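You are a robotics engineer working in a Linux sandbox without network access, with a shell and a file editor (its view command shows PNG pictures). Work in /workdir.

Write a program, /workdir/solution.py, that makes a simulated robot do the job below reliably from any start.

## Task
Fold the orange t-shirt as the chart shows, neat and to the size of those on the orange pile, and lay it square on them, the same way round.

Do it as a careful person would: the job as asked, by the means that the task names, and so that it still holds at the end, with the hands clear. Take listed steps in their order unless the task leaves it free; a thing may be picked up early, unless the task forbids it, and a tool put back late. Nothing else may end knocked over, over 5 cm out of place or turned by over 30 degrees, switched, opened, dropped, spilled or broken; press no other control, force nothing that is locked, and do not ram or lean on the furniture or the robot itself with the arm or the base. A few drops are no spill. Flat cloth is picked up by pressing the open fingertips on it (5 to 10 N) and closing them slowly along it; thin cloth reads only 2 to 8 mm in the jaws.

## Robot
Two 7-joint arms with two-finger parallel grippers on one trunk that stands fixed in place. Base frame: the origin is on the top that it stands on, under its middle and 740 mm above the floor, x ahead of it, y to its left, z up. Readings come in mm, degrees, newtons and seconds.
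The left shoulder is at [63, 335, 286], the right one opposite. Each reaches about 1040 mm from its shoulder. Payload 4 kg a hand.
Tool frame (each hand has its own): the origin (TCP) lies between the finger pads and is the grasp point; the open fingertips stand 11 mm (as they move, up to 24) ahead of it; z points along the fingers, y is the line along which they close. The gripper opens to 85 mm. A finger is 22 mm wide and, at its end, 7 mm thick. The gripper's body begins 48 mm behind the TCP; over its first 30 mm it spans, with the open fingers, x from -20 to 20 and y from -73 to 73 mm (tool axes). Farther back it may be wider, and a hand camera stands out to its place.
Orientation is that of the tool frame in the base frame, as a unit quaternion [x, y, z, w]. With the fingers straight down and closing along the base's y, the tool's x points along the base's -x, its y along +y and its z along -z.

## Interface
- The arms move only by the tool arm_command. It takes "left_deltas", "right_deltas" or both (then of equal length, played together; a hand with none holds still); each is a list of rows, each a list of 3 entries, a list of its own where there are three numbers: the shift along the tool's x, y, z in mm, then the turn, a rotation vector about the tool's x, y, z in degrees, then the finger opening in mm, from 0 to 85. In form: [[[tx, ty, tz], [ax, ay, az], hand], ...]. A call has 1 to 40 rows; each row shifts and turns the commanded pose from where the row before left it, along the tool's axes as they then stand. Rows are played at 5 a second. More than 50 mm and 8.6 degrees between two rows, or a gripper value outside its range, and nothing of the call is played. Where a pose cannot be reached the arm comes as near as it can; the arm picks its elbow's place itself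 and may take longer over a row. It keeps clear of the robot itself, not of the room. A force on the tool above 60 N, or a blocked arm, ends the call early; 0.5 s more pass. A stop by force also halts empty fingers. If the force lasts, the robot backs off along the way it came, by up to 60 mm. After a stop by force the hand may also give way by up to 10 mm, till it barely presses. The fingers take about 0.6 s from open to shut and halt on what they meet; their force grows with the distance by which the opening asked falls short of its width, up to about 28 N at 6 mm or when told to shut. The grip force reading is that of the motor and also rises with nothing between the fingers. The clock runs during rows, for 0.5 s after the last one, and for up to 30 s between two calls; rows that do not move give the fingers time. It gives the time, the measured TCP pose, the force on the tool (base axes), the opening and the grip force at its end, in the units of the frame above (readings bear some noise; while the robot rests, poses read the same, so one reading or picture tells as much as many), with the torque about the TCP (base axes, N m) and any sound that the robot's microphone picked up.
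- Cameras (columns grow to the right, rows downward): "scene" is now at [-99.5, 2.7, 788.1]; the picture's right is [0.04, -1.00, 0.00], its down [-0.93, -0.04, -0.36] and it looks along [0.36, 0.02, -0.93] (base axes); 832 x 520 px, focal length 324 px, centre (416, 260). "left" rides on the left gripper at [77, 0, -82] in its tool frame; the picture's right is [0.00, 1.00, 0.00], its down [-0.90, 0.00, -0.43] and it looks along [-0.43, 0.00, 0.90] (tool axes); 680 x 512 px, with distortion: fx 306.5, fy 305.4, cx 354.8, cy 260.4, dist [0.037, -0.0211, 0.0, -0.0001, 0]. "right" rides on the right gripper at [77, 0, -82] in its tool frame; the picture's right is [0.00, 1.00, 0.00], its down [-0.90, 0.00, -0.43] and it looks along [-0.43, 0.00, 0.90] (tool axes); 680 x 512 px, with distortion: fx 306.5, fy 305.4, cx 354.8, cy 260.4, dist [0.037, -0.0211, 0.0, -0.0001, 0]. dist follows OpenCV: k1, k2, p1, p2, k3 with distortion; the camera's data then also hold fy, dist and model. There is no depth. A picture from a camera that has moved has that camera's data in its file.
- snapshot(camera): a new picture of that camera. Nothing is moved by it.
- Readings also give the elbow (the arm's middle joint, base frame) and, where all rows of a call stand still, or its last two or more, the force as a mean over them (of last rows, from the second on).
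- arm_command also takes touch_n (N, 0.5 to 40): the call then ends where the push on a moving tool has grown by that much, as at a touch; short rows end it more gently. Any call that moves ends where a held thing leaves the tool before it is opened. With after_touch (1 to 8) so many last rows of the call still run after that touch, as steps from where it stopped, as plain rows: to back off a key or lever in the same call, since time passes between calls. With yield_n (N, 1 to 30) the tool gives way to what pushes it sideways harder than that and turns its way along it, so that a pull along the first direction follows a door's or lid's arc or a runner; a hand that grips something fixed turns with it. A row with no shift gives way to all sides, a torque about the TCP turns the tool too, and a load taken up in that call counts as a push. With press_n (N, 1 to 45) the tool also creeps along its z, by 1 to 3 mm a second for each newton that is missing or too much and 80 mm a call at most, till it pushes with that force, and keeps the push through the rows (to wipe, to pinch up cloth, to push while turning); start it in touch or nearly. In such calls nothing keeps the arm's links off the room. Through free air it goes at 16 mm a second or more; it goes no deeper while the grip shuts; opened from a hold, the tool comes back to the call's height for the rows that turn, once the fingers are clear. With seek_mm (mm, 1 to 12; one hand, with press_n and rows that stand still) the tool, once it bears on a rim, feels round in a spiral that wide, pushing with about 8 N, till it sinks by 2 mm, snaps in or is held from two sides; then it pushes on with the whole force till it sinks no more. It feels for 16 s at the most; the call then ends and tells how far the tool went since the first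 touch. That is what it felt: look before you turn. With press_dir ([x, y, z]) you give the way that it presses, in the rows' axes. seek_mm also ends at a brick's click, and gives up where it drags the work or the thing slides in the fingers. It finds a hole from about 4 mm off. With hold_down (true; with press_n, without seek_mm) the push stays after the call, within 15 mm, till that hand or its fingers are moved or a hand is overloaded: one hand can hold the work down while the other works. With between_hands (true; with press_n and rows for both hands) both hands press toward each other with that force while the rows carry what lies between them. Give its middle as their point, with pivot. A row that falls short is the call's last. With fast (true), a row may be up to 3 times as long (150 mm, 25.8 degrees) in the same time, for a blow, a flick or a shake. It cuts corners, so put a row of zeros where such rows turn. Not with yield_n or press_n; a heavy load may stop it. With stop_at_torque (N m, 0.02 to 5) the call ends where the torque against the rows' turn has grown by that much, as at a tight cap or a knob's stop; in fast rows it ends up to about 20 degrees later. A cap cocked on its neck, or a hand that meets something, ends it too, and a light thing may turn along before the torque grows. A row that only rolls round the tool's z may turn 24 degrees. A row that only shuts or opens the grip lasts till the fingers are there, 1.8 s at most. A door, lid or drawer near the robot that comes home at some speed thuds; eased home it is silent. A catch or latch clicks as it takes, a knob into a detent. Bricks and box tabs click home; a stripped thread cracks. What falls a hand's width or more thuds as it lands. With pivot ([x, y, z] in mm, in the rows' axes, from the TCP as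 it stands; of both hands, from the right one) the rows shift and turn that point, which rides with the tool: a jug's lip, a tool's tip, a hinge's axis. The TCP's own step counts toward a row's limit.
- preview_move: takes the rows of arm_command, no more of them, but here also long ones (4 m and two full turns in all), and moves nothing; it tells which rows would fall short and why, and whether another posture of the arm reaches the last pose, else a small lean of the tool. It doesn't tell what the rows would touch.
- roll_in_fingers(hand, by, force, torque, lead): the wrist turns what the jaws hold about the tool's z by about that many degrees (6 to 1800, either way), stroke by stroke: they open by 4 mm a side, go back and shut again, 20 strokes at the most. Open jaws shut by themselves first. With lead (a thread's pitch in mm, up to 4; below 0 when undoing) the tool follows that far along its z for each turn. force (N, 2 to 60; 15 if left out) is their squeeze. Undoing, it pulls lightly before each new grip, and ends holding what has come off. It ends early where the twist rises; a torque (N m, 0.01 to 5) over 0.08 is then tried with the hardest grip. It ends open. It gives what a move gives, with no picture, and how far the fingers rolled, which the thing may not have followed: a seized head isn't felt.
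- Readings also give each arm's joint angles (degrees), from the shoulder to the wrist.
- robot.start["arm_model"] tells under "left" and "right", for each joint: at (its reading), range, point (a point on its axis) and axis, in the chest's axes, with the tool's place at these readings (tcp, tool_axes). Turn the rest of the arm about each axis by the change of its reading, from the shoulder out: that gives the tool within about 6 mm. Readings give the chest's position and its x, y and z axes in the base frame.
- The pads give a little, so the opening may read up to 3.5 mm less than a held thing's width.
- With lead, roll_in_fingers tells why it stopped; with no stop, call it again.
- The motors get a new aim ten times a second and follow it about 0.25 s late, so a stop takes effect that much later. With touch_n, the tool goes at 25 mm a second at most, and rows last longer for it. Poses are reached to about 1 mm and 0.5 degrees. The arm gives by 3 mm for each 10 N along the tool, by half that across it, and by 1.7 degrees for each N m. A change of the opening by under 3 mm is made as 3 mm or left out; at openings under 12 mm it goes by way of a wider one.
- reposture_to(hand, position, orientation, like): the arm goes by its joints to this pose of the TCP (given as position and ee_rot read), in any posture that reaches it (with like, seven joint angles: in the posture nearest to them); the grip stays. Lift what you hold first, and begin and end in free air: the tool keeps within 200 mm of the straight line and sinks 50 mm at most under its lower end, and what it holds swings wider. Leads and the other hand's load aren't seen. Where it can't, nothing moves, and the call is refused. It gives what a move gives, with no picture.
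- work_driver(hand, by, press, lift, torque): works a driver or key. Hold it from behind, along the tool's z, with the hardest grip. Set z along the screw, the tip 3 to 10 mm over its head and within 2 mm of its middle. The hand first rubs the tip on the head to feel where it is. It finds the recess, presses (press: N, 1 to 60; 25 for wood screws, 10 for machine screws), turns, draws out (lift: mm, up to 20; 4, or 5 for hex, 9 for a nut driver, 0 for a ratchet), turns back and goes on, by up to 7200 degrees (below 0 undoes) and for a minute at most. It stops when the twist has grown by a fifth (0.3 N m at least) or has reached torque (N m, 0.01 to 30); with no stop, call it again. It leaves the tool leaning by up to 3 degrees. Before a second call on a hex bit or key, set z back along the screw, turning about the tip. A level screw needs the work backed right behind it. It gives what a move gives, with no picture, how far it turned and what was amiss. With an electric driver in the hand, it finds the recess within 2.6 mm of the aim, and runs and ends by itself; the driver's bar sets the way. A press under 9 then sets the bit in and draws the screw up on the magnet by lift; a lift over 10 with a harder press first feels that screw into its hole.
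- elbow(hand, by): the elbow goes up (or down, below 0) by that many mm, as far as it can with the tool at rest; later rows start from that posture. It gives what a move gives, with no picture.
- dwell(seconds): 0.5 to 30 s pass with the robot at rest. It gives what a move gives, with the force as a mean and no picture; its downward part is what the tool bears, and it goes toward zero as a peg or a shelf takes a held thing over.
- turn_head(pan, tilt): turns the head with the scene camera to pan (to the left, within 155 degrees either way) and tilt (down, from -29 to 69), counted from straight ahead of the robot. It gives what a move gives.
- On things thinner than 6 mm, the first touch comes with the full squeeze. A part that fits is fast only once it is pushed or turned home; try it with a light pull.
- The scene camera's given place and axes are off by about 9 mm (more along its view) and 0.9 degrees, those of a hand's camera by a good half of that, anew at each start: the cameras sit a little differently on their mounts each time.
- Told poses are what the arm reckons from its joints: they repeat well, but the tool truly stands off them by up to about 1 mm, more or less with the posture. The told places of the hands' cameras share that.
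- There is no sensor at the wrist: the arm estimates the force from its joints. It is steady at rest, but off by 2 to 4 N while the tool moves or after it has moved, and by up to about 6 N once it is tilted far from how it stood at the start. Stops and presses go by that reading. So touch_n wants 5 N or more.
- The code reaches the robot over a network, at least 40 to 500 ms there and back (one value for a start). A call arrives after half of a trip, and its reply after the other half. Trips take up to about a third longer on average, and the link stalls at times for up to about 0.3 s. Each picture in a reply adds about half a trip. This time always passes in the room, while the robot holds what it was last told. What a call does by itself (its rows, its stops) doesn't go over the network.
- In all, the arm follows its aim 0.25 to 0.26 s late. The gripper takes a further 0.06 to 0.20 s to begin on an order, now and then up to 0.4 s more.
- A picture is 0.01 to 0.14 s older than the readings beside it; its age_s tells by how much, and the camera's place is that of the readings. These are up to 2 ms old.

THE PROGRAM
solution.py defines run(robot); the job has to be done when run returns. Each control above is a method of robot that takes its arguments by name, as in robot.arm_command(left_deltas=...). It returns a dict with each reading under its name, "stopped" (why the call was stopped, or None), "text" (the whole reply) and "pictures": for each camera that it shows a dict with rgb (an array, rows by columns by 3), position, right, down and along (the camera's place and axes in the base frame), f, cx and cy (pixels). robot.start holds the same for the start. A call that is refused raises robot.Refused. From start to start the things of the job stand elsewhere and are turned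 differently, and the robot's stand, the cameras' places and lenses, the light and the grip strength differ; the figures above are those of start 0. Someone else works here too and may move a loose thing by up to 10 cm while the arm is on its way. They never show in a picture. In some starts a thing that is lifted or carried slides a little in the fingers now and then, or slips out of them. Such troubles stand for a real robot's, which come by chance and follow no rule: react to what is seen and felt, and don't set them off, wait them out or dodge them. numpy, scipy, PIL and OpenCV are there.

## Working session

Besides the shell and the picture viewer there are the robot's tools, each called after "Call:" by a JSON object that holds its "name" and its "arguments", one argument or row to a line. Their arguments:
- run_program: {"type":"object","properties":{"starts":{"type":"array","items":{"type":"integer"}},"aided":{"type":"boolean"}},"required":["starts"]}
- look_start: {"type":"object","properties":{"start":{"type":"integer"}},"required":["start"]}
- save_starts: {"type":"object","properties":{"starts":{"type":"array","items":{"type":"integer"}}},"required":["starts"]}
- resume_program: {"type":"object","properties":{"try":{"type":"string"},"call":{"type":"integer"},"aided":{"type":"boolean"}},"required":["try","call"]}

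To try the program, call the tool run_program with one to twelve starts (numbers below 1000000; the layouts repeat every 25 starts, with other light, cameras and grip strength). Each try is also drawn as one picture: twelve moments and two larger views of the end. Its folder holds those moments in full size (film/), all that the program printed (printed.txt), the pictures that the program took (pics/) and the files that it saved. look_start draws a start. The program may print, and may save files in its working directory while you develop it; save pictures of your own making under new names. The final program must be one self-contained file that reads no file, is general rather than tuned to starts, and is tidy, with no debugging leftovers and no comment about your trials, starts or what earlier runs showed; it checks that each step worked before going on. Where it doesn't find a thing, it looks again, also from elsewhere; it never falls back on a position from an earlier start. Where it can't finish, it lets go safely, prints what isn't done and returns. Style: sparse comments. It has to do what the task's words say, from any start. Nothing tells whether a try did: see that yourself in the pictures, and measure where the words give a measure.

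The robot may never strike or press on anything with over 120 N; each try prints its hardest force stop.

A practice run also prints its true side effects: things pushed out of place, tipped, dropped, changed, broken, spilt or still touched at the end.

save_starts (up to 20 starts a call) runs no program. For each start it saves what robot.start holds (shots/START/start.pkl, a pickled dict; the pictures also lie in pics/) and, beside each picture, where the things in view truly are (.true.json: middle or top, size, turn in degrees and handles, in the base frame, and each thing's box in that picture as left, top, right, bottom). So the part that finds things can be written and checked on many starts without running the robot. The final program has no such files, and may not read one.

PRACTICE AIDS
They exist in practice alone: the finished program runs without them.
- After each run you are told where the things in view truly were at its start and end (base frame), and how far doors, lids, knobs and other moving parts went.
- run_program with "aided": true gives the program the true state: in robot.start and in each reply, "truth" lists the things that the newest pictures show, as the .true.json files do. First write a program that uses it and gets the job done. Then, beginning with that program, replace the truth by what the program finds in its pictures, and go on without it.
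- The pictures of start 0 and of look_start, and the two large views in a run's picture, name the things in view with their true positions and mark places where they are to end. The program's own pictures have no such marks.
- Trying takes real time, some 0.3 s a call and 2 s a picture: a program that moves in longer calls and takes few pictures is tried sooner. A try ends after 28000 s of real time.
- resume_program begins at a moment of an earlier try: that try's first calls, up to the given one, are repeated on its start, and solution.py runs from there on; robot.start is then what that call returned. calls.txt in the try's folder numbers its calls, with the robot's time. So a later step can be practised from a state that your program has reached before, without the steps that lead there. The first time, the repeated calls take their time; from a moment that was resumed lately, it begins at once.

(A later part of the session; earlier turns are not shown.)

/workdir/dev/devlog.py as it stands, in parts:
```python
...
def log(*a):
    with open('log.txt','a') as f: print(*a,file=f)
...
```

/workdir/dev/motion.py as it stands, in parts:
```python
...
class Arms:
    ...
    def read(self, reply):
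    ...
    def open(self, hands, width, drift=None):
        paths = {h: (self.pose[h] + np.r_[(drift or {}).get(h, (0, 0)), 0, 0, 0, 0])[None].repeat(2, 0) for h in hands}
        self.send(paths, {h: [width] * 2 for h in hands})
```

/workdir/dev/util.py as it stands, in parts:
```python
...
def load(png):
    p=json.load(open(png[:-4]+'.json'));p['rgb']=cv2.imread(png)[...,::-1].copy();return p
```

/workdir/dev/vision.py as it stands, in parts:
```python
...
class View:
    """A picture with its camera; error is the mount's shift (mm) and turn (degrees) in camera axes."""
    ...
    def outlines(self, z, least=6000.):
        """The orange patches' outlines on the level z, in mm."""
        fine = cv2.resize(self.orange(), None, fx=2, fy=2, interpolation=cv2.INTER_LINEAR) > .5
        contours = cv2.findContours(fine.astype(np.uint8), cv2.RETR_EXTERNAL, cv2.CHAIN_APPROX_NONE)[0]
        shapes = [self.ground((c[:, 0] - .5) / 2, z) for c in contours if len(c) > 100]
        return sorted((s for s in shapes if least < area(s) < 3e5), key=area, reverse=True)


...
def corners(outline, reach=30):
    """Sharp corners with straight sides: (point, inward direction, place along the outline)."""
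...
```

```bash
cd /workdir; cat dev/mock.py dev/util.py; python - <<'E'
import pickle,numpy as np
s=pickle.load(open('shots/0/start.pkl','rb'))
np.set_printoptions(precision=3,suppress=True)
for h in('left','right'):
    m=s['arm_model'][h]; print(h,type(m), m if not isinstance(m,dict) else {k:v for k,v in m.items()})
E
cat runs/012_start10/calls.txt | tail -22 | cut -c1-200
```

```text
import numpy as np, pickle, copy
from scipy.spatial.transform import Rotation as R
class Mock:
    class Refused(Exception): pass
    def __init__(s,i):
        import json
        s.start=pickle.load(open(f'/workdir/shots/{i}/start.pkl','rb')); s.start['truth']=json.load(open(f'/workdir/shots/{i}/pics/000_scene.true.json'))['things']
        s.s=dict(s.start); s.s['text']=''
    def arm_command(s,left_deltas=None,right_deltas=None,**k):
        s.s=dict(s.s); n=0
        if left_deltas and right_deltas: assert len(left_deltas)==len(right_deltas)
        for h,rows in (('left',left_deltas),('right',right_deltas)):
            if not rows: continue
            n=len(rows); assert 1<=n<=40
            p=np.array(s.s[h+'_position']); r=R.from_quat(s.s[h+'_ee_rot'])
            for t,a,w in rows:
                assert np.linalg.norm(t)<=50 and np.linalg.norm(a)<=8.6 and 0<=w<=85
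                p=p+r.apply(t); r=r*R.from_rotvec(a,degrees=True)
            s.s[h+'_position']=p.tolist(); s.s[h+'_ee_rot']=r.as_quat().tolist(); s.s[h+'_gripper_width']=max(w,3)
        s.s['time']+=n*.2+.6
        return s.s
    def snapshot(s,camera): return s.s
    def turn_head(s,**k): return s.s
    def reposture_to(s,**k): return s.s
    def dwell(s,**k): return s.s
import numpy as np, cv2, pickle, json
def project(p,P):
    d=np.asarray(P,float)-np.array(p['position'])
    x=d@np.array(p['right']);y=d@np.array(p['down']);z=d@np.array(p['along'])
    ok=z>1
    z=np.where(ok,z,1)
    x=x/z;y=y/z
    if 'dist' in p:
        k=p['dist'];r2=x*x+y*y
        ok&=r2<3
        s=1+k[0]*r2+k[1]*r2*r2+k[4]*r2**3
        x,y=x*s+2*k[2]*x*y+k[3]*(r2+2*x*x),y*s+k[2]*(r2+2*y*y)+2*k[3]*x*y
    u=p['cx']+p['f']*x; v=p['cy']+p.get('fy',p['f'])*y
    return np.where(ok,u,-1e4),np.where(ok,v,-1e4)
def ortho(p,x0,x1,y0,y1,res,z=0):
    xs=np.arange(x1,x0,-res);ys=np.arange(y1,y0,-res)
    X,Y=np.meshgrid(xs,ys,indexing='ij')
    u,v=project(p,np.stack([X,Y,np.full_like(X,z)],-1))
    return cv2.remap(np.ascontiguousarray(p['rgb']),u.astype(np.float32),v.astype(np.float32),cv2.INTER_LINEAR)
def load(png):
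    p=json.load(open(png[:-4]+'.json'));p['rgb']=cv2.imread(png)[...,::-1].copy();return p
left <class 'dict'> {'at': [29.03, 43.98, -19.12, 47.23, 13.14, 90.34, 137.04], 'range': [[-175.0, 175.0], [-126.0, 126.0], [-175.0, 175.0], [2.0, 145.0], [-175.0, 175.0], [-117.0, 117.0], [-175.0, 175.0]], 'point': [[60.0, 330.0, -128.3], [62.6, 334.7, 0.0], [193.4, 269.4, 151.4], [317.0, 194.0, 304.3], [465.3, 47.4, 307.1], [542.7, -24.9, 307.9], [542.7, -25.1, 140.4]], 'axis': [[0.0, 0.0, -1.0], [0.4852, 0.8744, 0.0], [0.6072, -0.3369, 0.7196], [0.6645, 0.7118, -0.2275], [0.732, -0.6812, 0.0069], [0.6813, 0.732, -0.0001], [0.0006, -0.0007, -1.0]], 'slides': [False, False, False, False, False, False, False], 'tcp': [542.8, -25.2, -1.6], 'tool_axes': [[-1.0, -0.0004, -0.0006], [-0.0004, 1.0, -0.0007], [0.0006, -0.0007, -1.0]]}
right <class 'dict'> {'at': [-22.09, 22.84, 24.33, 78.75, -9.34, 80.3, -133.69], 'range': [[-175.0, 175.0], [-126.0, 126.0], [-175.0, 175.0], [2.0, 145.0], [-175.0, 175.0], [-117.0, 117.0], [-175.0, 175.0]], 'point': [[60.0, -330.0, -128.3], [58.0, -335.0, 0.0], [131.3, -371.6, 193.9], [211.4, -397.8, 386.8], [357.8, -541.9, 350.9], [430.1, -617.2, 333.2], [430.4, -617.3, 165.7]], 'axis': [[0.0, 0.0, 1.0], [0.376, 0.9266, 0.0], [-0.3597, 0.146, -0.9216], [0.6944, 0.7016, -0.1599], [-0.6814, 0.7126, 0.1672], [0.7228, 0.6911, 0.0001], [-0.001, 0.0009, 1.0]], 'slides': [False, False, False, False, False, False, False], 'tcp': [430.6, -617.4, 23.7], 'tool_axes': [[-1.0, -0.0004, -0.001], [-0.0004, 1.0, -0.0009], [0.001, -0.0009, -1.0]]}
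45 113.1 s snapshot
46 117.8 s arm_command
47 119.6 s arm_command
48 121.0 s arm_command
49 127.0 s arm_command
50 130.0 s reposture_to
51 130.1 s snapshot
52 136.4 s arm_command
53 138.2 s arm_command
54 140.4 s arm_command
55 149.1 s arm_command
56 149.2 s snapshot
57 149.3 s snapshot
58 149.6 s snapshot
59 153.9 s arm_command
60 155.3 s arm_command
61 157.2 s arm_command
62 160.6 s arm_command
63 164.8 s arm_command
64 164.9 s snapshot
65 167.1 s arm_command
66 167.2 s snapshot
```

View /workdir/runs/012_start10/film.png

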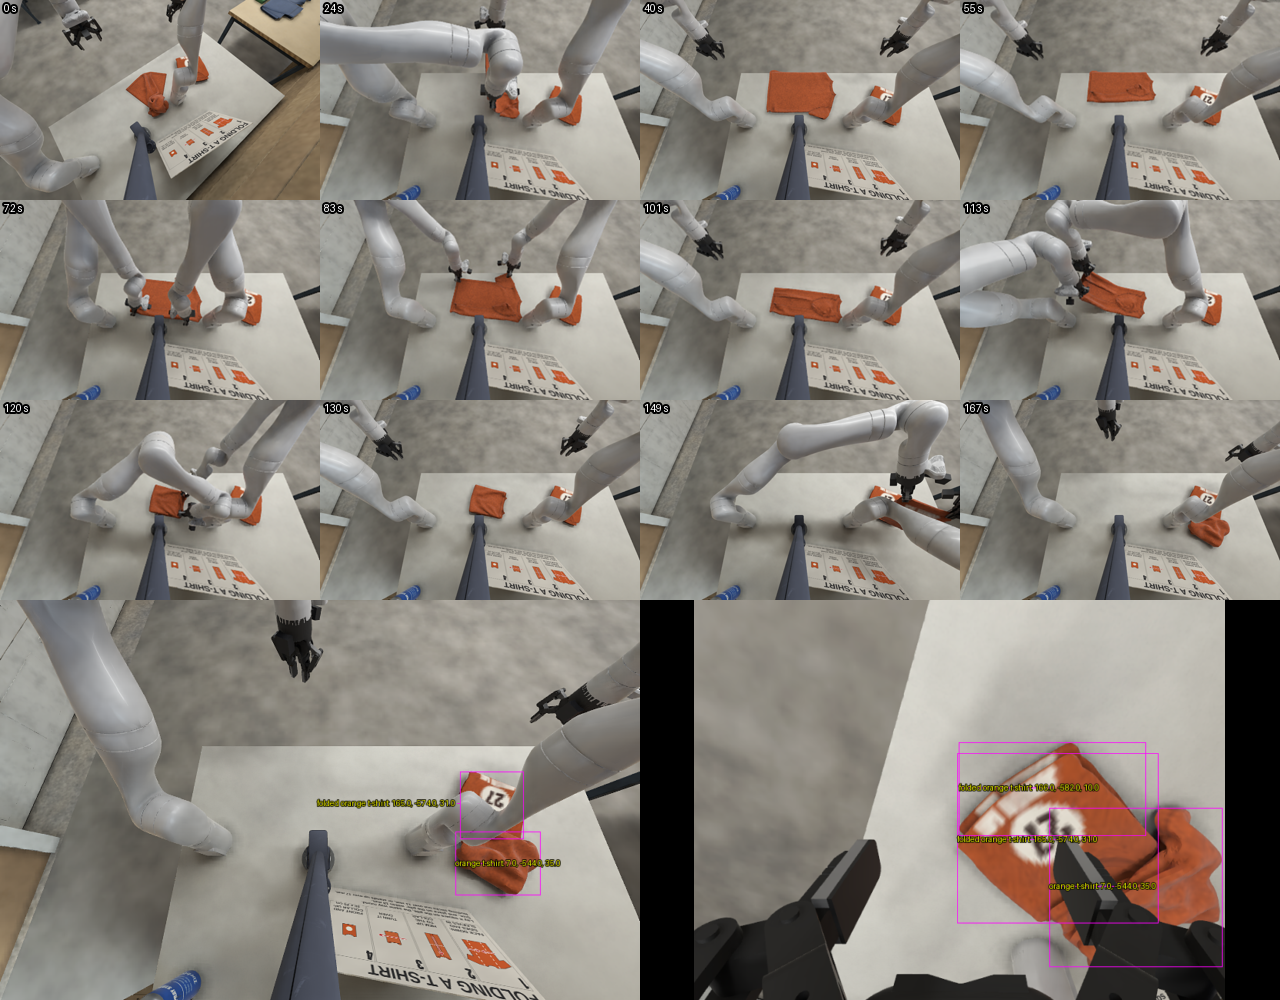

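```bash
cd /workdir; cat > dev/fk.py <<'E'
import numpy as np,pickle,re,glob
from scipy.spatial.transform import Rotation as R
S=pickle.load(open('/workdir/shots/0/start.pkl','rb'))
def fk(h,q):
    m=S['arm_model'][h]; P=np.array(m['point']+[m['tcp']],float); A=np.array(m['axis'],float); T=np.array(m['tool_axes'],float).T
    for i in range(7):
        r=R.from_rotvec(A[i]/np.linalg.norm(A[i])*(q[i]-m['at'][i]),degrees=True)
        P[i+1:]=P[i]+r.apply(P[i+1:]-P[i]); A[i+1:]=r.apply(A[i+1:]) if i<6 else A[i+1:]; T=r.as_matrix()@T
    return P+[0,0,285.7],A,T
def seg(a,b,c,d):
    t=np.linspace(0,1,41)[:,None]; p=a+t*(b-a); q=c+t*(d-c); D=np.linalg.norm(p[:,None]-q,axis=-1); i,j=np.unravel_index(D.argmin(),D.shape); return D[i,j],t[i,0],t[j,0]
def parts(h,q):
    P,A,T=fk(h,q); z=T[:,2]; tcp=P[7]; cam=tcp+T@[77,0,-82]
    return dict(col=(P[0]*[1,1,0],P[1]),upper=(P[1],P[3]),fore=(P[3],P[5]),wrist=(P[5],tcp-z*140),grip=(tcp-z*140,tcp-z*48),fing=(tcp-z*48,tcp+z*20),cam=(cam,cam-z*20),kcam=(tcp+T@[52,-30,-175],tcp+T@[52,30,-175]))
if __name__=='__main__':
  np.set_printoptions(precision=0,suppress=True)
  for f in sorted(glob.glob('/workdir/runs/012*/log.txt')):
    for l in open(f):
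        q=re.findall(r'q(\[[-\d,]+\])',l)
        if len(q)==2:
            ql,qr=eval(q[0]),eval(q[1]); a,b=parts('left',ql),parts('right',qr)
            r=sorted((seg(*a[i],*b[j])+(i,j) for i in a for j in b))
            print(f.split('/')[-2][4:],' | '.join('%s(%.1f)-%s(%.1f) %.0f'%(i,s,j,t,d) for d,s,t,i,j in r[:5]))
E
python dev/fk.py
```

```text
start0 cam(0.1)-kcam(1.0) 74 | cam(0.0)-cam(1.0) 74 | fing(0.7)-cam(0.0) 98 | grip(1.0)-cam(0.6) 110 | fing(0.5)-upper(0.2) 118
start0 cam(0.0)-cam(1.0) 64 | grip(0.4)-upper(0.2) 90 | wrist(1.0)-upper(0.2) 96 | cam(1.0)-kcam(1.0) 98 | fing(0.0)-upper(0.1) 101
start10 cam(0.0)-cam(1.0) 60 | cam(0.6)-kcam(0.6) 82 | fing(0.5)-cam(0.0) 105 | grip(1.0)-cam(0.0) 110 | fing(0.2)-upper(0.1) 115
start11 cam(0.0)-cam(1.0) 63 | cam(1.0)-kcam(1.0) 88 | fing(0.4)-cam(0.0) 111 | grip(1.0)-cam(0.0) 114 | fing(0.1)-upper(0.2) 115
start11 cam(0.0)-cam(1.0) 86 | cam(0.0)-kcam(1.0) 93 | grip(0.9)-upper(0.2) 104 | fing(0.0)-upper(0.2) 104 | fing(0.8)-cam(0.0) 112
start11 cam(0.0)-kcam(1.0) 81 | cam(0.0)-cam(1.0) 91 | fing(0.9)-cam(0.0) 103 | grip(0.9)-upper(0.2) 112 | fing(0.0)-upper(0.2) 112
start13 cam(0.0)-cam(1.0) 58 | cam(0.2)-kcam(0.9) 82 | fing(0.5)-cam(0.0) 89 | grip(1.0)-cam(0.0) 95 | cam(0.0)-grip(0.1) 123
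start13 cam(0.0)-cam(1.0) 62 | cam(0.0)-kcam(0.4) 87 | fing(0.6)-cam(0.0) 100 | grip(1.0)-cam(0.0) 106 | wrist(0.8)-upper(0.4) 110
start14 cam(0.0)-cam(1.0) 75 | cam(0.0)-kcam(0.6) 91 | fing(0.7)-cam(0.0) 114 | grip(1.0)-cam(0.3) 123 | grip(1.0)-upper(0.2) 138
start14 cam(0.0)-cam(1.0) 75 | cam(0.1)-kcam(0.8) 85 | fing(0.7)-cam(0.0) 110 | grip(1.0)-cam(0.5) 119 | cam(0.0)-wrist(1.0) 134
start20 cam(0.1)-kcam(1.0) 81 | cam(0.0)-cam(1.0) 82 | fing(0.8)-cam(0.0) 107 | grip(1.0)-cam(0.5) 119 | fing(0.6)-upper(0.2) 125
start20 cam(0.0)-kcam(1.0) 77 | cam(0.0)-cam(1.0) 82 | fing(0.8)-cam(0.0) 103 | grip(1.0)-cam(0.8) 115 | fing(0.5)-upper(0.2) 119
start4 cam(0.0)-kcam(0.7) 63 | fing(1.0)-cam(0.0) 81 | cam(0.0)-cam(1.0) 82 | grip(1.0)-cam(1.0) 99 | cam(0.0)-wrist(0.8) 116
start4 cam(0.0)-cam(1.0) 58 | cam(0.1)-kcam(0.4) 72 | fing(0.5)-cam(0.0) 100 | grip(1.0)-cam(0.4) 105 | wrist(0.7)-upper(0.2) 112
start9 cam(0.0)-cam(1.0) 63 | cam(0.5)-kcam(0.7) 73 | fing(0.6)-cam(0.0) 102 | fing(0.9)-upper(0.1) 103 | fing(1.0)-col(1.0) 108
start9 cam(0.0)-cam(1.0) 66 | cam(0.4)-kcam(0.7) 73 | fing(0.8)-upper(0.1) 99 | fing(0.6)-cam(0.0) 103 | fing(0.9)-col(1.0) 103
```

```bash
cd /workdir; python - <<'E'
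import json
L=json.load(open('dev/layouts.json'))
for k,v in L.items(): print(k,{a:(b if not isinstance(b,list) else [([round(y) for y in x] if isinstance(x,list) else round(x)) for x in b]) for a,b in v.items()})
E
cat dev/foot.py; cat shots/5/pics/000_scene.true.json | head -c 2500
```

```text
0 {'a': 0, 'edge': 364.0, 'pile': [114, -535], 'pyaw': 108.0, 'hem': [[191, 34], [239, -290]]}
1 {'a': 45, 'edge': 362.0, 'pile': [573, -408], 'pyaw': 156.0, 'hem': [[253, 26], [509, -178]]}
2 {'a': 0, 'edge': 436.0, 'pile': [225, -543], 'pyaw': 103.0, 'hem': [[353, -46], [296, -369]]}
3 {'a': 45, 'edge': 320.0, 'pile': [473, -360], 'pyaw': 125.0, 'hem': [[156, 58], [407, -152]]}
4 {'a': 0, 'edge': 434.0, 'pile': [148, -612], 'pyaw': 115.0, 'hem': [[317, -39], [286, -365]]}
5 {'a': 180, 'edge': 86.0, 'pile': [152, 526], 'pyaw': -77.0, 'hem': [[174, -39], [39, 260]]}
6 {'a': 45, 'edge': 336.0, 'pile': [439, -375], 'pyaw': 134.0, 'hem': [[208, 95], [401, -171]]}
7 {'a': 0, 'edge': 426.0, 'pile': [210, -549], 'pyaw': 69.0, 'hem': [[260, -23], [272, -350]]}
8 {'a': 45, 'edge': 324.0, 'pile': [589, -475], 'pyaw': 134.0, 'hem': [[307, -57], [559, -266]]}
9 {'a': 0, 'edge': 374.0, 'pile': [149, -533], 'pyaw': 78.0, 'hem': [[221, 3], [243, -324]]}
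10 {'a': 0, 'edge': 434.0, 'pile': [165, -574], 'pyaw': 67.0, 'hem': [[340, -89], [257, -406]]}
11 {'a': 0, 'edge': 384.0, 'pile': [119, -541], 'pyaw': 118.0, 'hem': [[229, -12], [262, -339]]}
12 {'a': 0, 'edge': 442.0, 'pile': [187, -602], 'pyaw': 74.0, 'hem': [[332, -71], [209, -375]]}
13 {'a': 0, 'edge': 424.0, 'pile': [215, -557], 'pyaw': 109.0, 'hem': [[293, 21], [332, -305]]}
14 {'a': 0, 'edge': 386.0, 'pile': [198, -560], 'pyaw': 97.0, 'hem': [[277, 6], [263, -321]]}
15 {'a': 0, 'edge': 418.0, 'pile': [187, -582], 'pyaw': 113.0, 'hem': [[335, -54], [247, -370]]}
16 {'a': 45, 'edge': 325.0, 'pile': [498, -345], 'pyaw': 137.0, 'hem': [[233, 99], [356, -205]]}
17 {'a': 45, 'edge': 298.0, 'pile': [623, -531], 'pyaw': 141.0, 'hem': [[245, -35], [530, -197]]}
18 {'a': 0, 'edge': 440.0, 'pile': [223, -596], 'pyaw': 70.0, 'hem': [[313, -73], [211, -385]]}
19 {'a': 0, 'edge': 398.0, 'pile': [149, -562], 'pyaw': 81.0, 'hem': [[234, -16], [203, -343]]}
20 {'a': 0, 'edge': 370.0, 'pile': [124, -547], 'pyaw': 94.0, 'hem': [[209, 0], [213, -328]]}
21 {'a': 0, 'edge': 444.0, 'pile': [241, -556], 'pyaw': 100.0, 'hem': [[345, -24], [314, -351]]}
22 {'a': 0, 'edge': 420.0, 'pile': [212, -612], 'pyaw': 108.0, 'hem': [[354, -80], [280, -399]]}
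23 {'a': 45, 'edge': 348.0, 'pile': [484, -312], 'pyaw': 141.0, 'hem': [[204, 109], [357, -181]]}
24 {'a': 45, 'edge': 340.0, 'pile': [661, -464], 'pyaw': 121.0, 'hem': [[338, -71], [524, -341]]}
import numpy as np, json, cv2
from scipy.ndimage import distance_transform_edt as edt
L=json.load(open('layouts.json')); L['16']['a']=45; L['16']['edge']=325
charts={5:(532,75,-70)}
xs=np.arange(-500,1100,4.); X,Y=np.meshgrid(xs,np.arange(-1100,900,4.),indexing='ij')
def sdf(i):
    l=L[str(i)]; a=np.radians(l['a']); n=np.array([np.cos(a),np.sin(a)]); t=np.array([n[1],-n[0]])
    d=np.minimum(np.hypot(X,Y)-50,np.minimum(np.hypot(X-60,Y-330),np.hypot(X-60,Y+330))-46)
    d=np.minimum(d,np.hypot(X+90,Y)-45)
    def box(c,yaw,h):
        c_,s=np.cos(np.radians(yaw)),np.sin(np.radians(yaw)); u=abs((X-c[0])*c_+(Y-c[1])*s)-h[0]; v=abs(-(X-c[0])*s+(Y-c[1])*c_)-h[1]
        return np.hypot(u.clip(0),v.clip(0))+np.minimum(np.maximum(u,v),0)
    d=np.minimum(d,box(l['pile'],l['pyaw'],(108,122)))
    N=X*n[0]+Y*n[1]; T=X*t[0]+Y*t[1]
    if i==5: d=np.minimum(d,box((532,75),-70,(210,96))); on=np.minimum(l['edge']-N,Y+500)
    else:
        d=np.minimum(d,N-(l['edge']-520)); on=np.minimum(l['edge']-N,T+450)
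    return d,on
def dense(P):
    P=np.array(P,float); return np.vstack([np.linspace(a,b,int(np.linalg.norm(a-b)/25)+2)[:-1] for a,b in zip(P,np.roll(P,-1,0))])
Lsh=dense([(-103,0),(175,0),(175,310),(205,275),(262,345),(170,430),(53,470),(0,452),(-53,470),(-103,455)])
Lsh=np.vstack([Lsh,[(v,u) for v in (-40,30,100) for u in range(50,450,60)]])
pin=np.array([(155,20),(238,342),(-80,20),(-80,440),(80,440)],float)
for i in range(25):
    d,on=sdf(i); res=[]
    cx,cy=np.meshgrid(np.arange(50,560,8.),np.arange(-400,400,8.)); cx=cx.ravel();cy=cy.ravel()
    for m in (1,-1):
        for th in range(0,360,5):
            u=np.array([np.cos(np.radians(th)),np.sin(np.radians(th))]); v=m*np.array([-u[1],u[0]])
            def look(F,P):
                Q=P[:,:1]*v+(P[:,1:]-235)*u
                return F[((cx[:,None]+Q[:,0]+500)/4+.5).astype(int).clip(0,399),((cy[:,None]+Q[:,1]+1100)/4+.5).astype(int).clip(0,499)].min(1)
            sc=np.minimum(look(d,Lsh),look(on,pin)-10); k=sc.argmax()
            res.append((round(sc[k]),m,th,int(cx[k]),int(cy[k]),round(np.degrees(np.arctan2(v[1],v[0]))-L[str(i)]['a']+540)%360-180))
    res.sort(reverse=True)
    f=lambda c:next(r for r in res if c(abs(r[5])))
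    print(i,L[str(i)]['a'],L[str(i)]['edge'],'sleeve out',f(lambda a:a<=40),'in',f(lambda a:a>=140),'side',f(lambda a:40<a<140))
{"time_s": 0.0, "things": [{"name": "orange t-shirt", "centre": [245.0, 168.0, 23.0], "corners": [[174.0, -39.0, 2.0], [378.0, 169.0, 28.0], [290.0, 270.0, 12.0], [21.0, 136.0, 3.0]], "top_z": 104.0, "own_corners": [[174.0, -39.0, 2.0], [39.0, 260.0, 2.0], [308.0, 254.0, 1.0], [354.0, 183.0, 1.0]], "lies_open": 0.38, "neck": [286.0, 221.0, 35.0], "box": [319, 222, 472, 382]}, {"name": "folding chart", "centre": [532.0, 75.0, 133.0], "size": [420.0, 193.0, 265.0], "yaw": -70.0, "tilt": 0, "foot_top_z": [0.0, 265.0], "box": [359, 84, 562, 228]}, {"name": "folded orange t-shirt", "centre": [152.0, 526.0, 31.0], "size": [215.0, 244.0, 21.0], "yaw": -77.0, "tilt": 0, "foot_top_z": [21.0, 41.0], "box": [166, 230, 276, 327]}, {"name": "folded orange t-shirt", "centre": [151.0, 535.0, 10.0], "size": [215.0, 244.0, 21.0], "yaw": -80.0, "tilt": 0, "foot_top_z": [-2.0, 22.0], "box": [167, 245, 278, 333]}]}
```

```bash
cd /workdir; cat > dev/loc.py <<'E'
import sys,re,numpy as np,json
L=json.load(open('/workdir/dev/layouts.json'))
for s in sys.argv[2].split(','):
    print('==',s)
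    for l in open(f'/workdir/runs/{sys.argv[1]}_start{s}/log.txt'):
        m=re.match(r'## (\w+) t=\S+ (\[\[.*?\]\]) (\[.*?\]) top (\S+) c (.*)',l)
        if not m or m[1] not in sys.argv[3].split(','): continue
        own,neck,top,c=np.array(eval(m[2])),np.array(eval(m[3])),m[4],np.array(eval(m[5]))
        mid=c.mean(0)[:2]; e=[c[1]-c[0]+c[2]-c[3],c[3]-c[0]+c[2]-c[1]]; e=[x[:2]/np.linalg.norm(x[:2]) for x in e]
        d=neck[:2]-mid; u=max(e+[-x for x in e],key=lambda x:x@d)
        if m[1][0]>='6':
            l=L[str(int(s)%25)]; mid=np.array(l['pile']); a=np.radians(l['pyaw']+90); u=np.array([np.cos(a),np.sin(a)])
        v=np.array([-u[1],u[0]]); f=lambda P:' '.join('(%d,%d,%d)'%((p[:2]-mid)@u,(p[:2]-mid)@v,p[2]) for p in P)
        print(m[1],'top',top,'hem',f(own[:2]),'cuff',f(own[2:]),'neck',f([neck]),'box',f(c))
E
python dev/loc.py 012 2,7,12,18,4,10,13,0 4,5,6
python dev/grid.py 012 2,7,12,18 4,5a,5 1.5 1
```

```text
== 2
4 top 28.0 hem (-223,-20,17) (-226,23,19) cuff (137,-63,17) (139,-12,21) neck (236,4,2) box (-230,-87,2) (233,-88,6) (234,88,5) (-237,87,8)
5 top 44.0 hem (108,-13,7) (102,33,3) cuff (15,-61,14) (18,-10,19) neck (114,4,2) box (-108,-101,15) (108,-88,5) (114,88,5) (-113,101,9)
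6 top 78.0 hem (92,106,16) (78,-109,40) cuff (68,6,47) (73,21,46) neck (124,-24,35) box (-119,-100,61) (99,-135,28) (113,108,53) (-107,97,56)
== 7
4 top 32.0 hem (-218,-23,22) (-227,21,18) cuff (136,-60,23) (126,-3,21) neck (238,0,2) box (-229,-87,2) (235,-94,4) (231,94,6) (-237,87,9)
5 top 41.0 hem (103,-19,4) (108,39,4) cuff (14,-61,14) (0,-2,20) neck (111,0,2) box (-105,-101,5) (106,-94,4) (113,94,24) (-114,101,22)
6 top 74.0 hem (82,71,48) (73,-110,51) cuff (38,40,49) (17,-8,50) neck (112,4,43) box (101,-110,48) (101,108,47) (-131,91,60) (-124,-97,57)
== 12
4 top 33.0 hem (-217,-15,14) (-224,29,20) cuff (138,-62,23) (120,13,17) neck (238,4,2) box (-227,-88,5) (230,-96,3) (230,96,6) (-233,88,2)
5 top 51.0 hem (115,-20,5) (102,49,6) cuff (17,-59,15) (0,16,16) neck (118,2,2) box (-104,-101,12) (104,-98,4) (110,98,25) (-110,101,25)
6 top 77.0 hem (83,111,11) (54,-113,38) cuff (66,19,48) (92,57,45) neck (126,-31,34) box (108,-131,42) (98,144,50) (-104,100,55) (-127,-95,65)
== 18
4 top 31.0 hem (-225,-21,14) (-224,25,20) cuff (135,-54,24) (143,-16,22) neck (238,8,2) box (-226,-90,10) (229,-93,7) (234,93,4) (-237,90,5)
5 top 46.0 hem (110,-10,4) (97,39,5) cuff (19,-58,15) (21,-21,19) neck (114,6,2) box (-109,-100,14) (108,-97,5) (111,97,35) (-110,100,22)
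6 top 72.0 hem (88,65,46) (70,-112,30) cuff (60,5,51) (36,7,51) neck (123,-3,41) box (102,-125,30) (114,100,49) (-122,91,63) (-121,-94,58)
== 4
4 top 43.0 hem (-227,-27,11) (-226,31,20) cuff (147,-4,35) (151,-26,19) neck (239,-4,2) box (-227,-94,7) (230,-98,1) (230,98,7) (-233,94,11)
5 top 44.0 hem (126,-44,13) (112,18,4) cuff (31,-1,31) (31,-25,18) neck (118,-5,2) box (-109,-101,9) (108,-98,1) (109,98,7) (-109,101,12)
6 top 100.0 hem (96,105,9) (111,-86,35) cuff (136,-33,26) (117,43,15) neck (141,-47,2) box (75,-114,47) (223,-108,4) (163,113,9) (72,118,32)
== 10
4 top 28.0 hem (-217,-26,9) (-222,29,18) cuff (143,-48,19) (120,0,17) neck (240,0,2) box (-226,-92,11) (230,-98,9) (230,98,12) (-233,92,11)
5 top 39.0 hem (112,-44,16) (113,21,6) cuff (20,-53,12) (-5,-2,17) neck (113,-2,2) box (-105,-100,29) (115,-97,14) (102,97,12) (-112,100,13)
6 top 102.0 hem (81,134,2) (108,-55,43) cuff (114,62,42) (134,27,30) neck (144,43,2) box (197,-81,41) (246,101,42) (69,155,16) (67,-72,46)
== 13
4 top 37.0 hem (-226,-29,13) (-225,27,16) cuff (137,-15,30) (148,-26,18) neck (240,-5,2) box (-227,-95,12) (231,-96,5) (230,96,10) (-234,95,9)
5 top 44.0 hem (120,-55,30) (112,25,4) cuff (13,-17,29) (25,-26,17) neck (116,-4,2) box (-104,-96,13) (109,-96,3) (104,96,11) (-109,96,14)
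6 top 120.0 hem (85,113,11) (92,-54,43) cuff (89,4,49) (96,35,42) neck (143,-3,2) box (57,-78,52) (180,-77,13) (171,97,5) (60,112,26)
== 0
4 top 43.0 hem (-218,-38,16) (-212,22,16) cuff (149,15,32) (155,-33,20) neck (240,4,2) box (-224,-93,3) (228,-91,18) (218,91,5) (-222,93,4)
5 top 41.0 hem (109,-21,3) (105,38,6) cuff (35,16,22) (39,-31,17) neck (120,2,2) box (-106,-102,18) (109,-98,11) (103,98,31) (-106,102,21)
6 top 130.0 hem (70,94,52) (52,-110,3) cuff (67,-76,53) (62,-4,43) neck (102,-40,43) box (-18,-152,53) (114,-141,62) (127,76,46) (49,96,50)
```

View /workdir/pics/t.png

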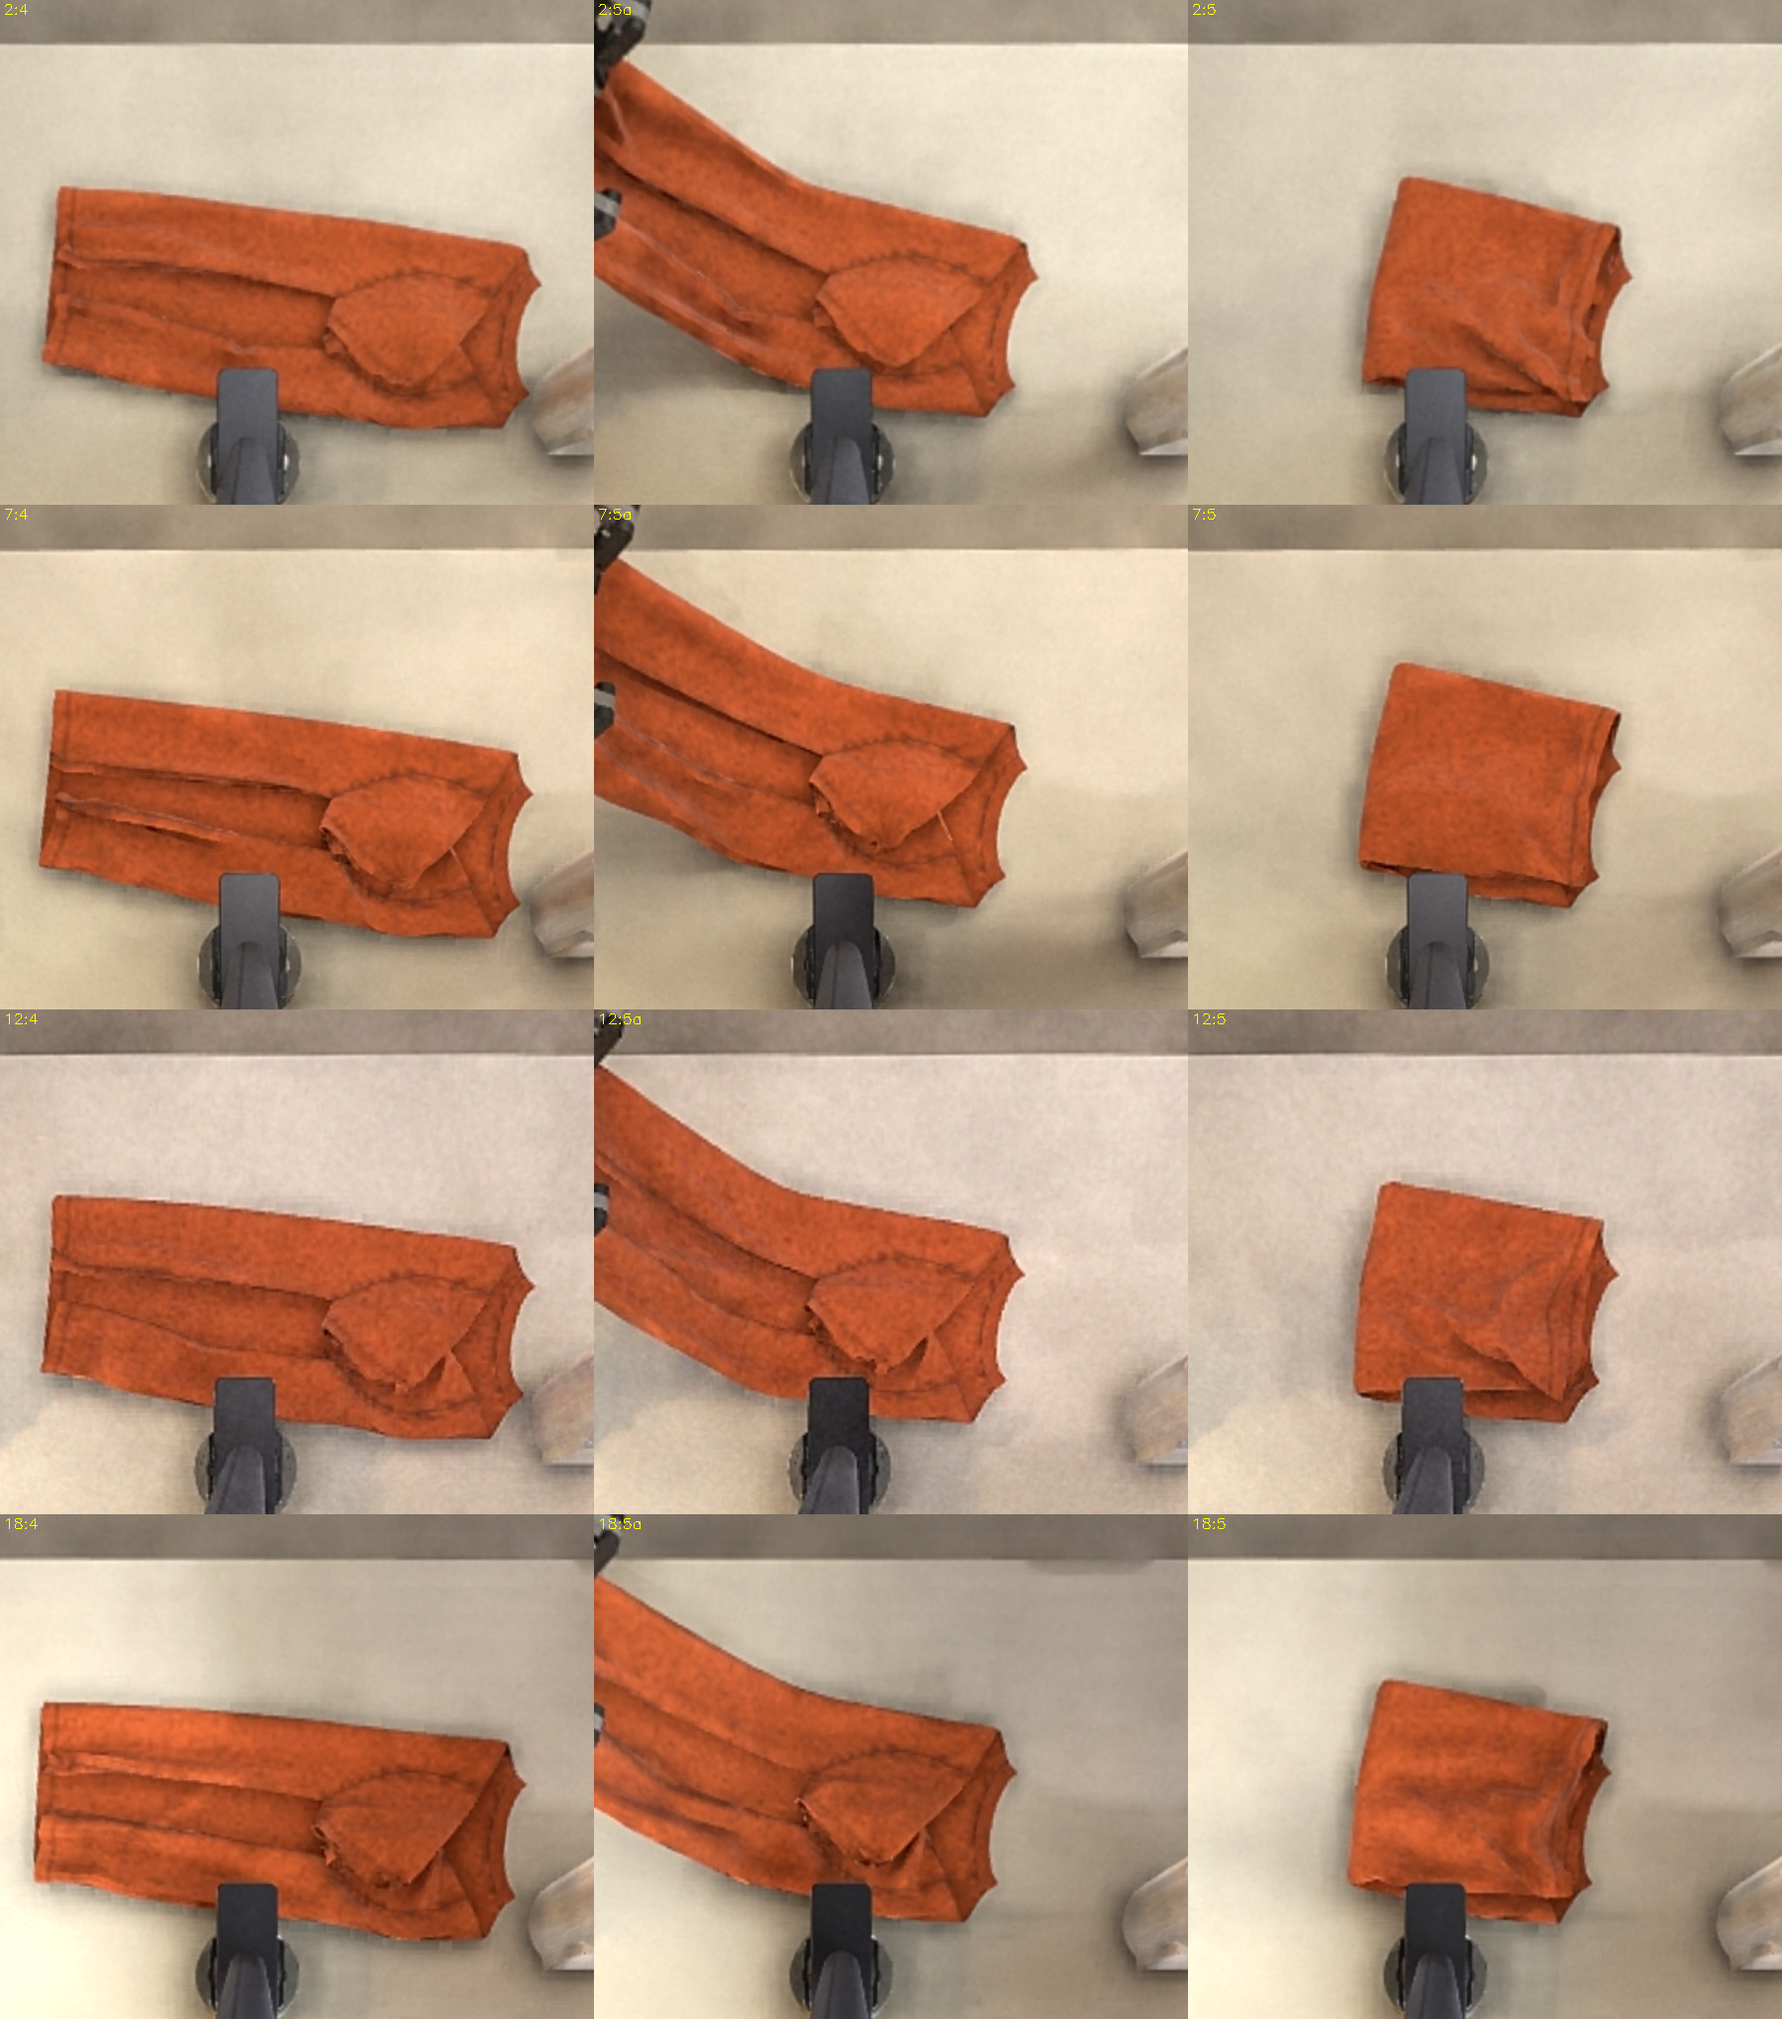

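```bash
cd /workdir; for s in 2 4 7 10 12 13 0 9 11 14 18 20; do echo "$s: $(grep -E '^(A edge|sleeve|neck seen|package|frame)' runs/012_start$s/log.txt | sed 's/ \+/ /g; s/\.[0-9]\+//g' | tr '\n' ';' | sed 's/frame/F/g; s/ edge//g; s/neck True//g;s/sleeve/sl/g')"; done
cat > /tmp/res.py <<'E'
import sys,re,glob,json,numpy as np
sys.path.insert(0,'/workdir/dev')
exec(open('/workdir/dev/motion.py').read()); exec(open('/workdir/dev/vision.py').read())
from util import load
for s in (2,4,7,10,12,13,0,9,11,14,18,20):
    d=f'/workdir/runs/012_start{s}'; T=open(d+'/log.txt').read()
    err=np.array([float(x) for x in re.search(r'err \[(.*?)\]',T)[1].split()])
    pics=sorted(glob.glob(d+'/pics/*_scene.png'))[1:]
    m=re.search(r'## 3 t=\S+ (\[\[.*?\]\]) (\[.*?\])',T); own=np.array(eval(m[1]))
    v=View(load(pics[2]),err); o=v.outlines(3.,15000.)[0]; c=np.array([p for p,_,_ in corners(o)[0]])
    out=[]
    for p in own[:,:2]:
        k=np.linalg.norm(c-p,axis=1)
        if k.min()<25: out.append((p.tolist(),np.round(c[k.argmin()]-p).tolist()))
    print(s,out)
E
python /tmp/res.py
```

```text
2: F [287 222] 270 len 482 ;sl [ 383 -226];A -111 -104;F [184 197] 261 len 490 ;A -97 -89;sl [369 275];A -88 -90 B 102 110;neck seen [ 136 -182] truth [ 137 -185];package [221 -99] [471 116];
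4: F [294 217] 270 len 472 ;sl [ 383 -215];A -109 -94;F [206 207] 263 len 487 ;A -95 -91;sl [386 259];A -94 -93 B 98 109;neck seen [ 177 -160] truth [ 179 -166];package [225 -93] [472 124];
7: F [277 220] 272 len 478 ;sl [ 384 -223];A -106 -104;F [176 203] 261 len 487 ;A -84 -88;sl [367 275];A -73 -89 B 109 114;neck seen [ 150 -172] truth [ 151 -175];package [225 -92] [472 129];
10: F [288 229] 271 len 485 ;sl [ 384 -229];A -107 -100;F [206 187] 261 len 484 ;A -99 -93;sl [373 271];A -97 -98 B 99 103;neck seen [ 161 -180] truth [ 164 -183];package [227 -96] [472 124];
12: F [299 225] 271 len 472 ;sl [ 380 -218];A -104 -106;F [182 203] 262 len 487 ;A -89 -97;sl [372 275];A -82 -96 B 106 111;neck seen [ 148 -170] truth [ 148 -175];package [ 220 -106] [471 114];
13: F [305 227] 270 len 481 ;sl [ 356 -234];A -99 -95;F [218 194] 260 len 490 ;A -95 -88;sl [385 257];A -92 -93 B 103 102;neck seen [ 159 -172] truth [ 161 -174];package [223 -89] [470 122];
0: F [255 232] 274 len 472 ;sl [ 383 -231];A -113 -102;F [184 177] 259 len 469 ;A -93 -104;sl [380 242];A -81 -90 B 111 117;neck seen [ 134 -182] truth [ 135 -193];package [227 -98] [471 132];
9: F [249 233] 275 len 486 ;sl [ 384 -224];A -110 -99;F [212 175] 259 len 483 ;A -101 -107;sl [403 224];A -105 -107 B 98 108;neck seen [ 148 -193 ] truth [ 149 -197];package [ 222 -100] [472 126];
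11: F [256 224] 275 len 482 ;sl [ 383 -226];A -116 -103;F [207 179] 256 len 486 ;A -110 -101;sl [384 255];A -101 -100 B 103 118;neck seen [ 129 -191] truth [ 132 -194 ];package [ 226 -106] [471 125];
14: F [254 223] 275 len 483 ;sl [ 383 -224];A -108 -98;F [212 187] 258 len 488 ;A -92 -91;sl [397 239];A -88 -107 B 104 106;neck seen [ 140 -172 ] truth [ 140 -176];package [ 232 -103] [474 128];
18: F [286 216] 271 len 471 ;sl [ 383 -221];A -107 -100;F [177 212] 263 len 488 ;A -88 -93;sl [371 278];A -76 -92 B 109 115;neck seen [ 153 -162] truth [ 156 -168];package [ 224 -102] [472 121];
20: F [250 221] 273 len 482 ;sl [ 384 -225];A -109 -99;F [214 179] 257 len 484 ;A -100 -100;sl [400 229];A -100 -101 B 106 113;neck seen [ 144 -184] truth [ 144 -189];package [226 -95] [470 128];
2 [([360, 165], [-1.0, 6.0]), ([395, -217], [9.0, 2.0])]
4 [([381, 184], [-0.0, 4.0]), ([433, -199], [10.0, 4.0])]
7 [([348, 178], [-0.0, 0.0]), ([390, -209], [9.0, 3.0])]
10 [([383, 163], [-5.0, 0.0]), ([420, -220], [8.0, -2.0])]
12 [([357, 175], [-2.0, 5.0]), ([403, -208], [8.0, 3.0])]
13 [([387, 164], [6.0, 3.0]), ([422, -218], [9.0, 0.0])]
0 [([355, 139], [2.0, -1.0]), ([371, -229], [12.0, -3.0])]
9 [([382, 142], [5.0, 1.0]), ([393, -244], [-6.0, -10.0])]
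11 [([367, 147], [3.0, -3.0]), ([386, -245], [10.0, -0.0])]
14 [([373, 150], [5.0, -0.0]), ([395, -236], [-10.0, -10.0])]
18 [([347, 189], [-0.0, 0.0]), ([408, -194], [10.0, 2.0])]
20 [([378, 140], [1.0, -0.0]), ([394, -246], [-5.0, -4.0])]
```

```bash
cd /workdir; python - <<'E'
import cv2,numpy as np
ims=[cv2.resize(cv2.imread(f'shots/{i}/pics/000_scene.png'),(416,260),interpolation=cv2.INTER_AREA) for i in [0,1,3,5,6,8,9,16,17,23,24,30,31,50,55,75]]
cv2.imwrite('pics/t.png',np.vstack([np.hstack(ims[i:i+4]) for i in range(0,16,4)]))
E
```

```text
(no output)
```

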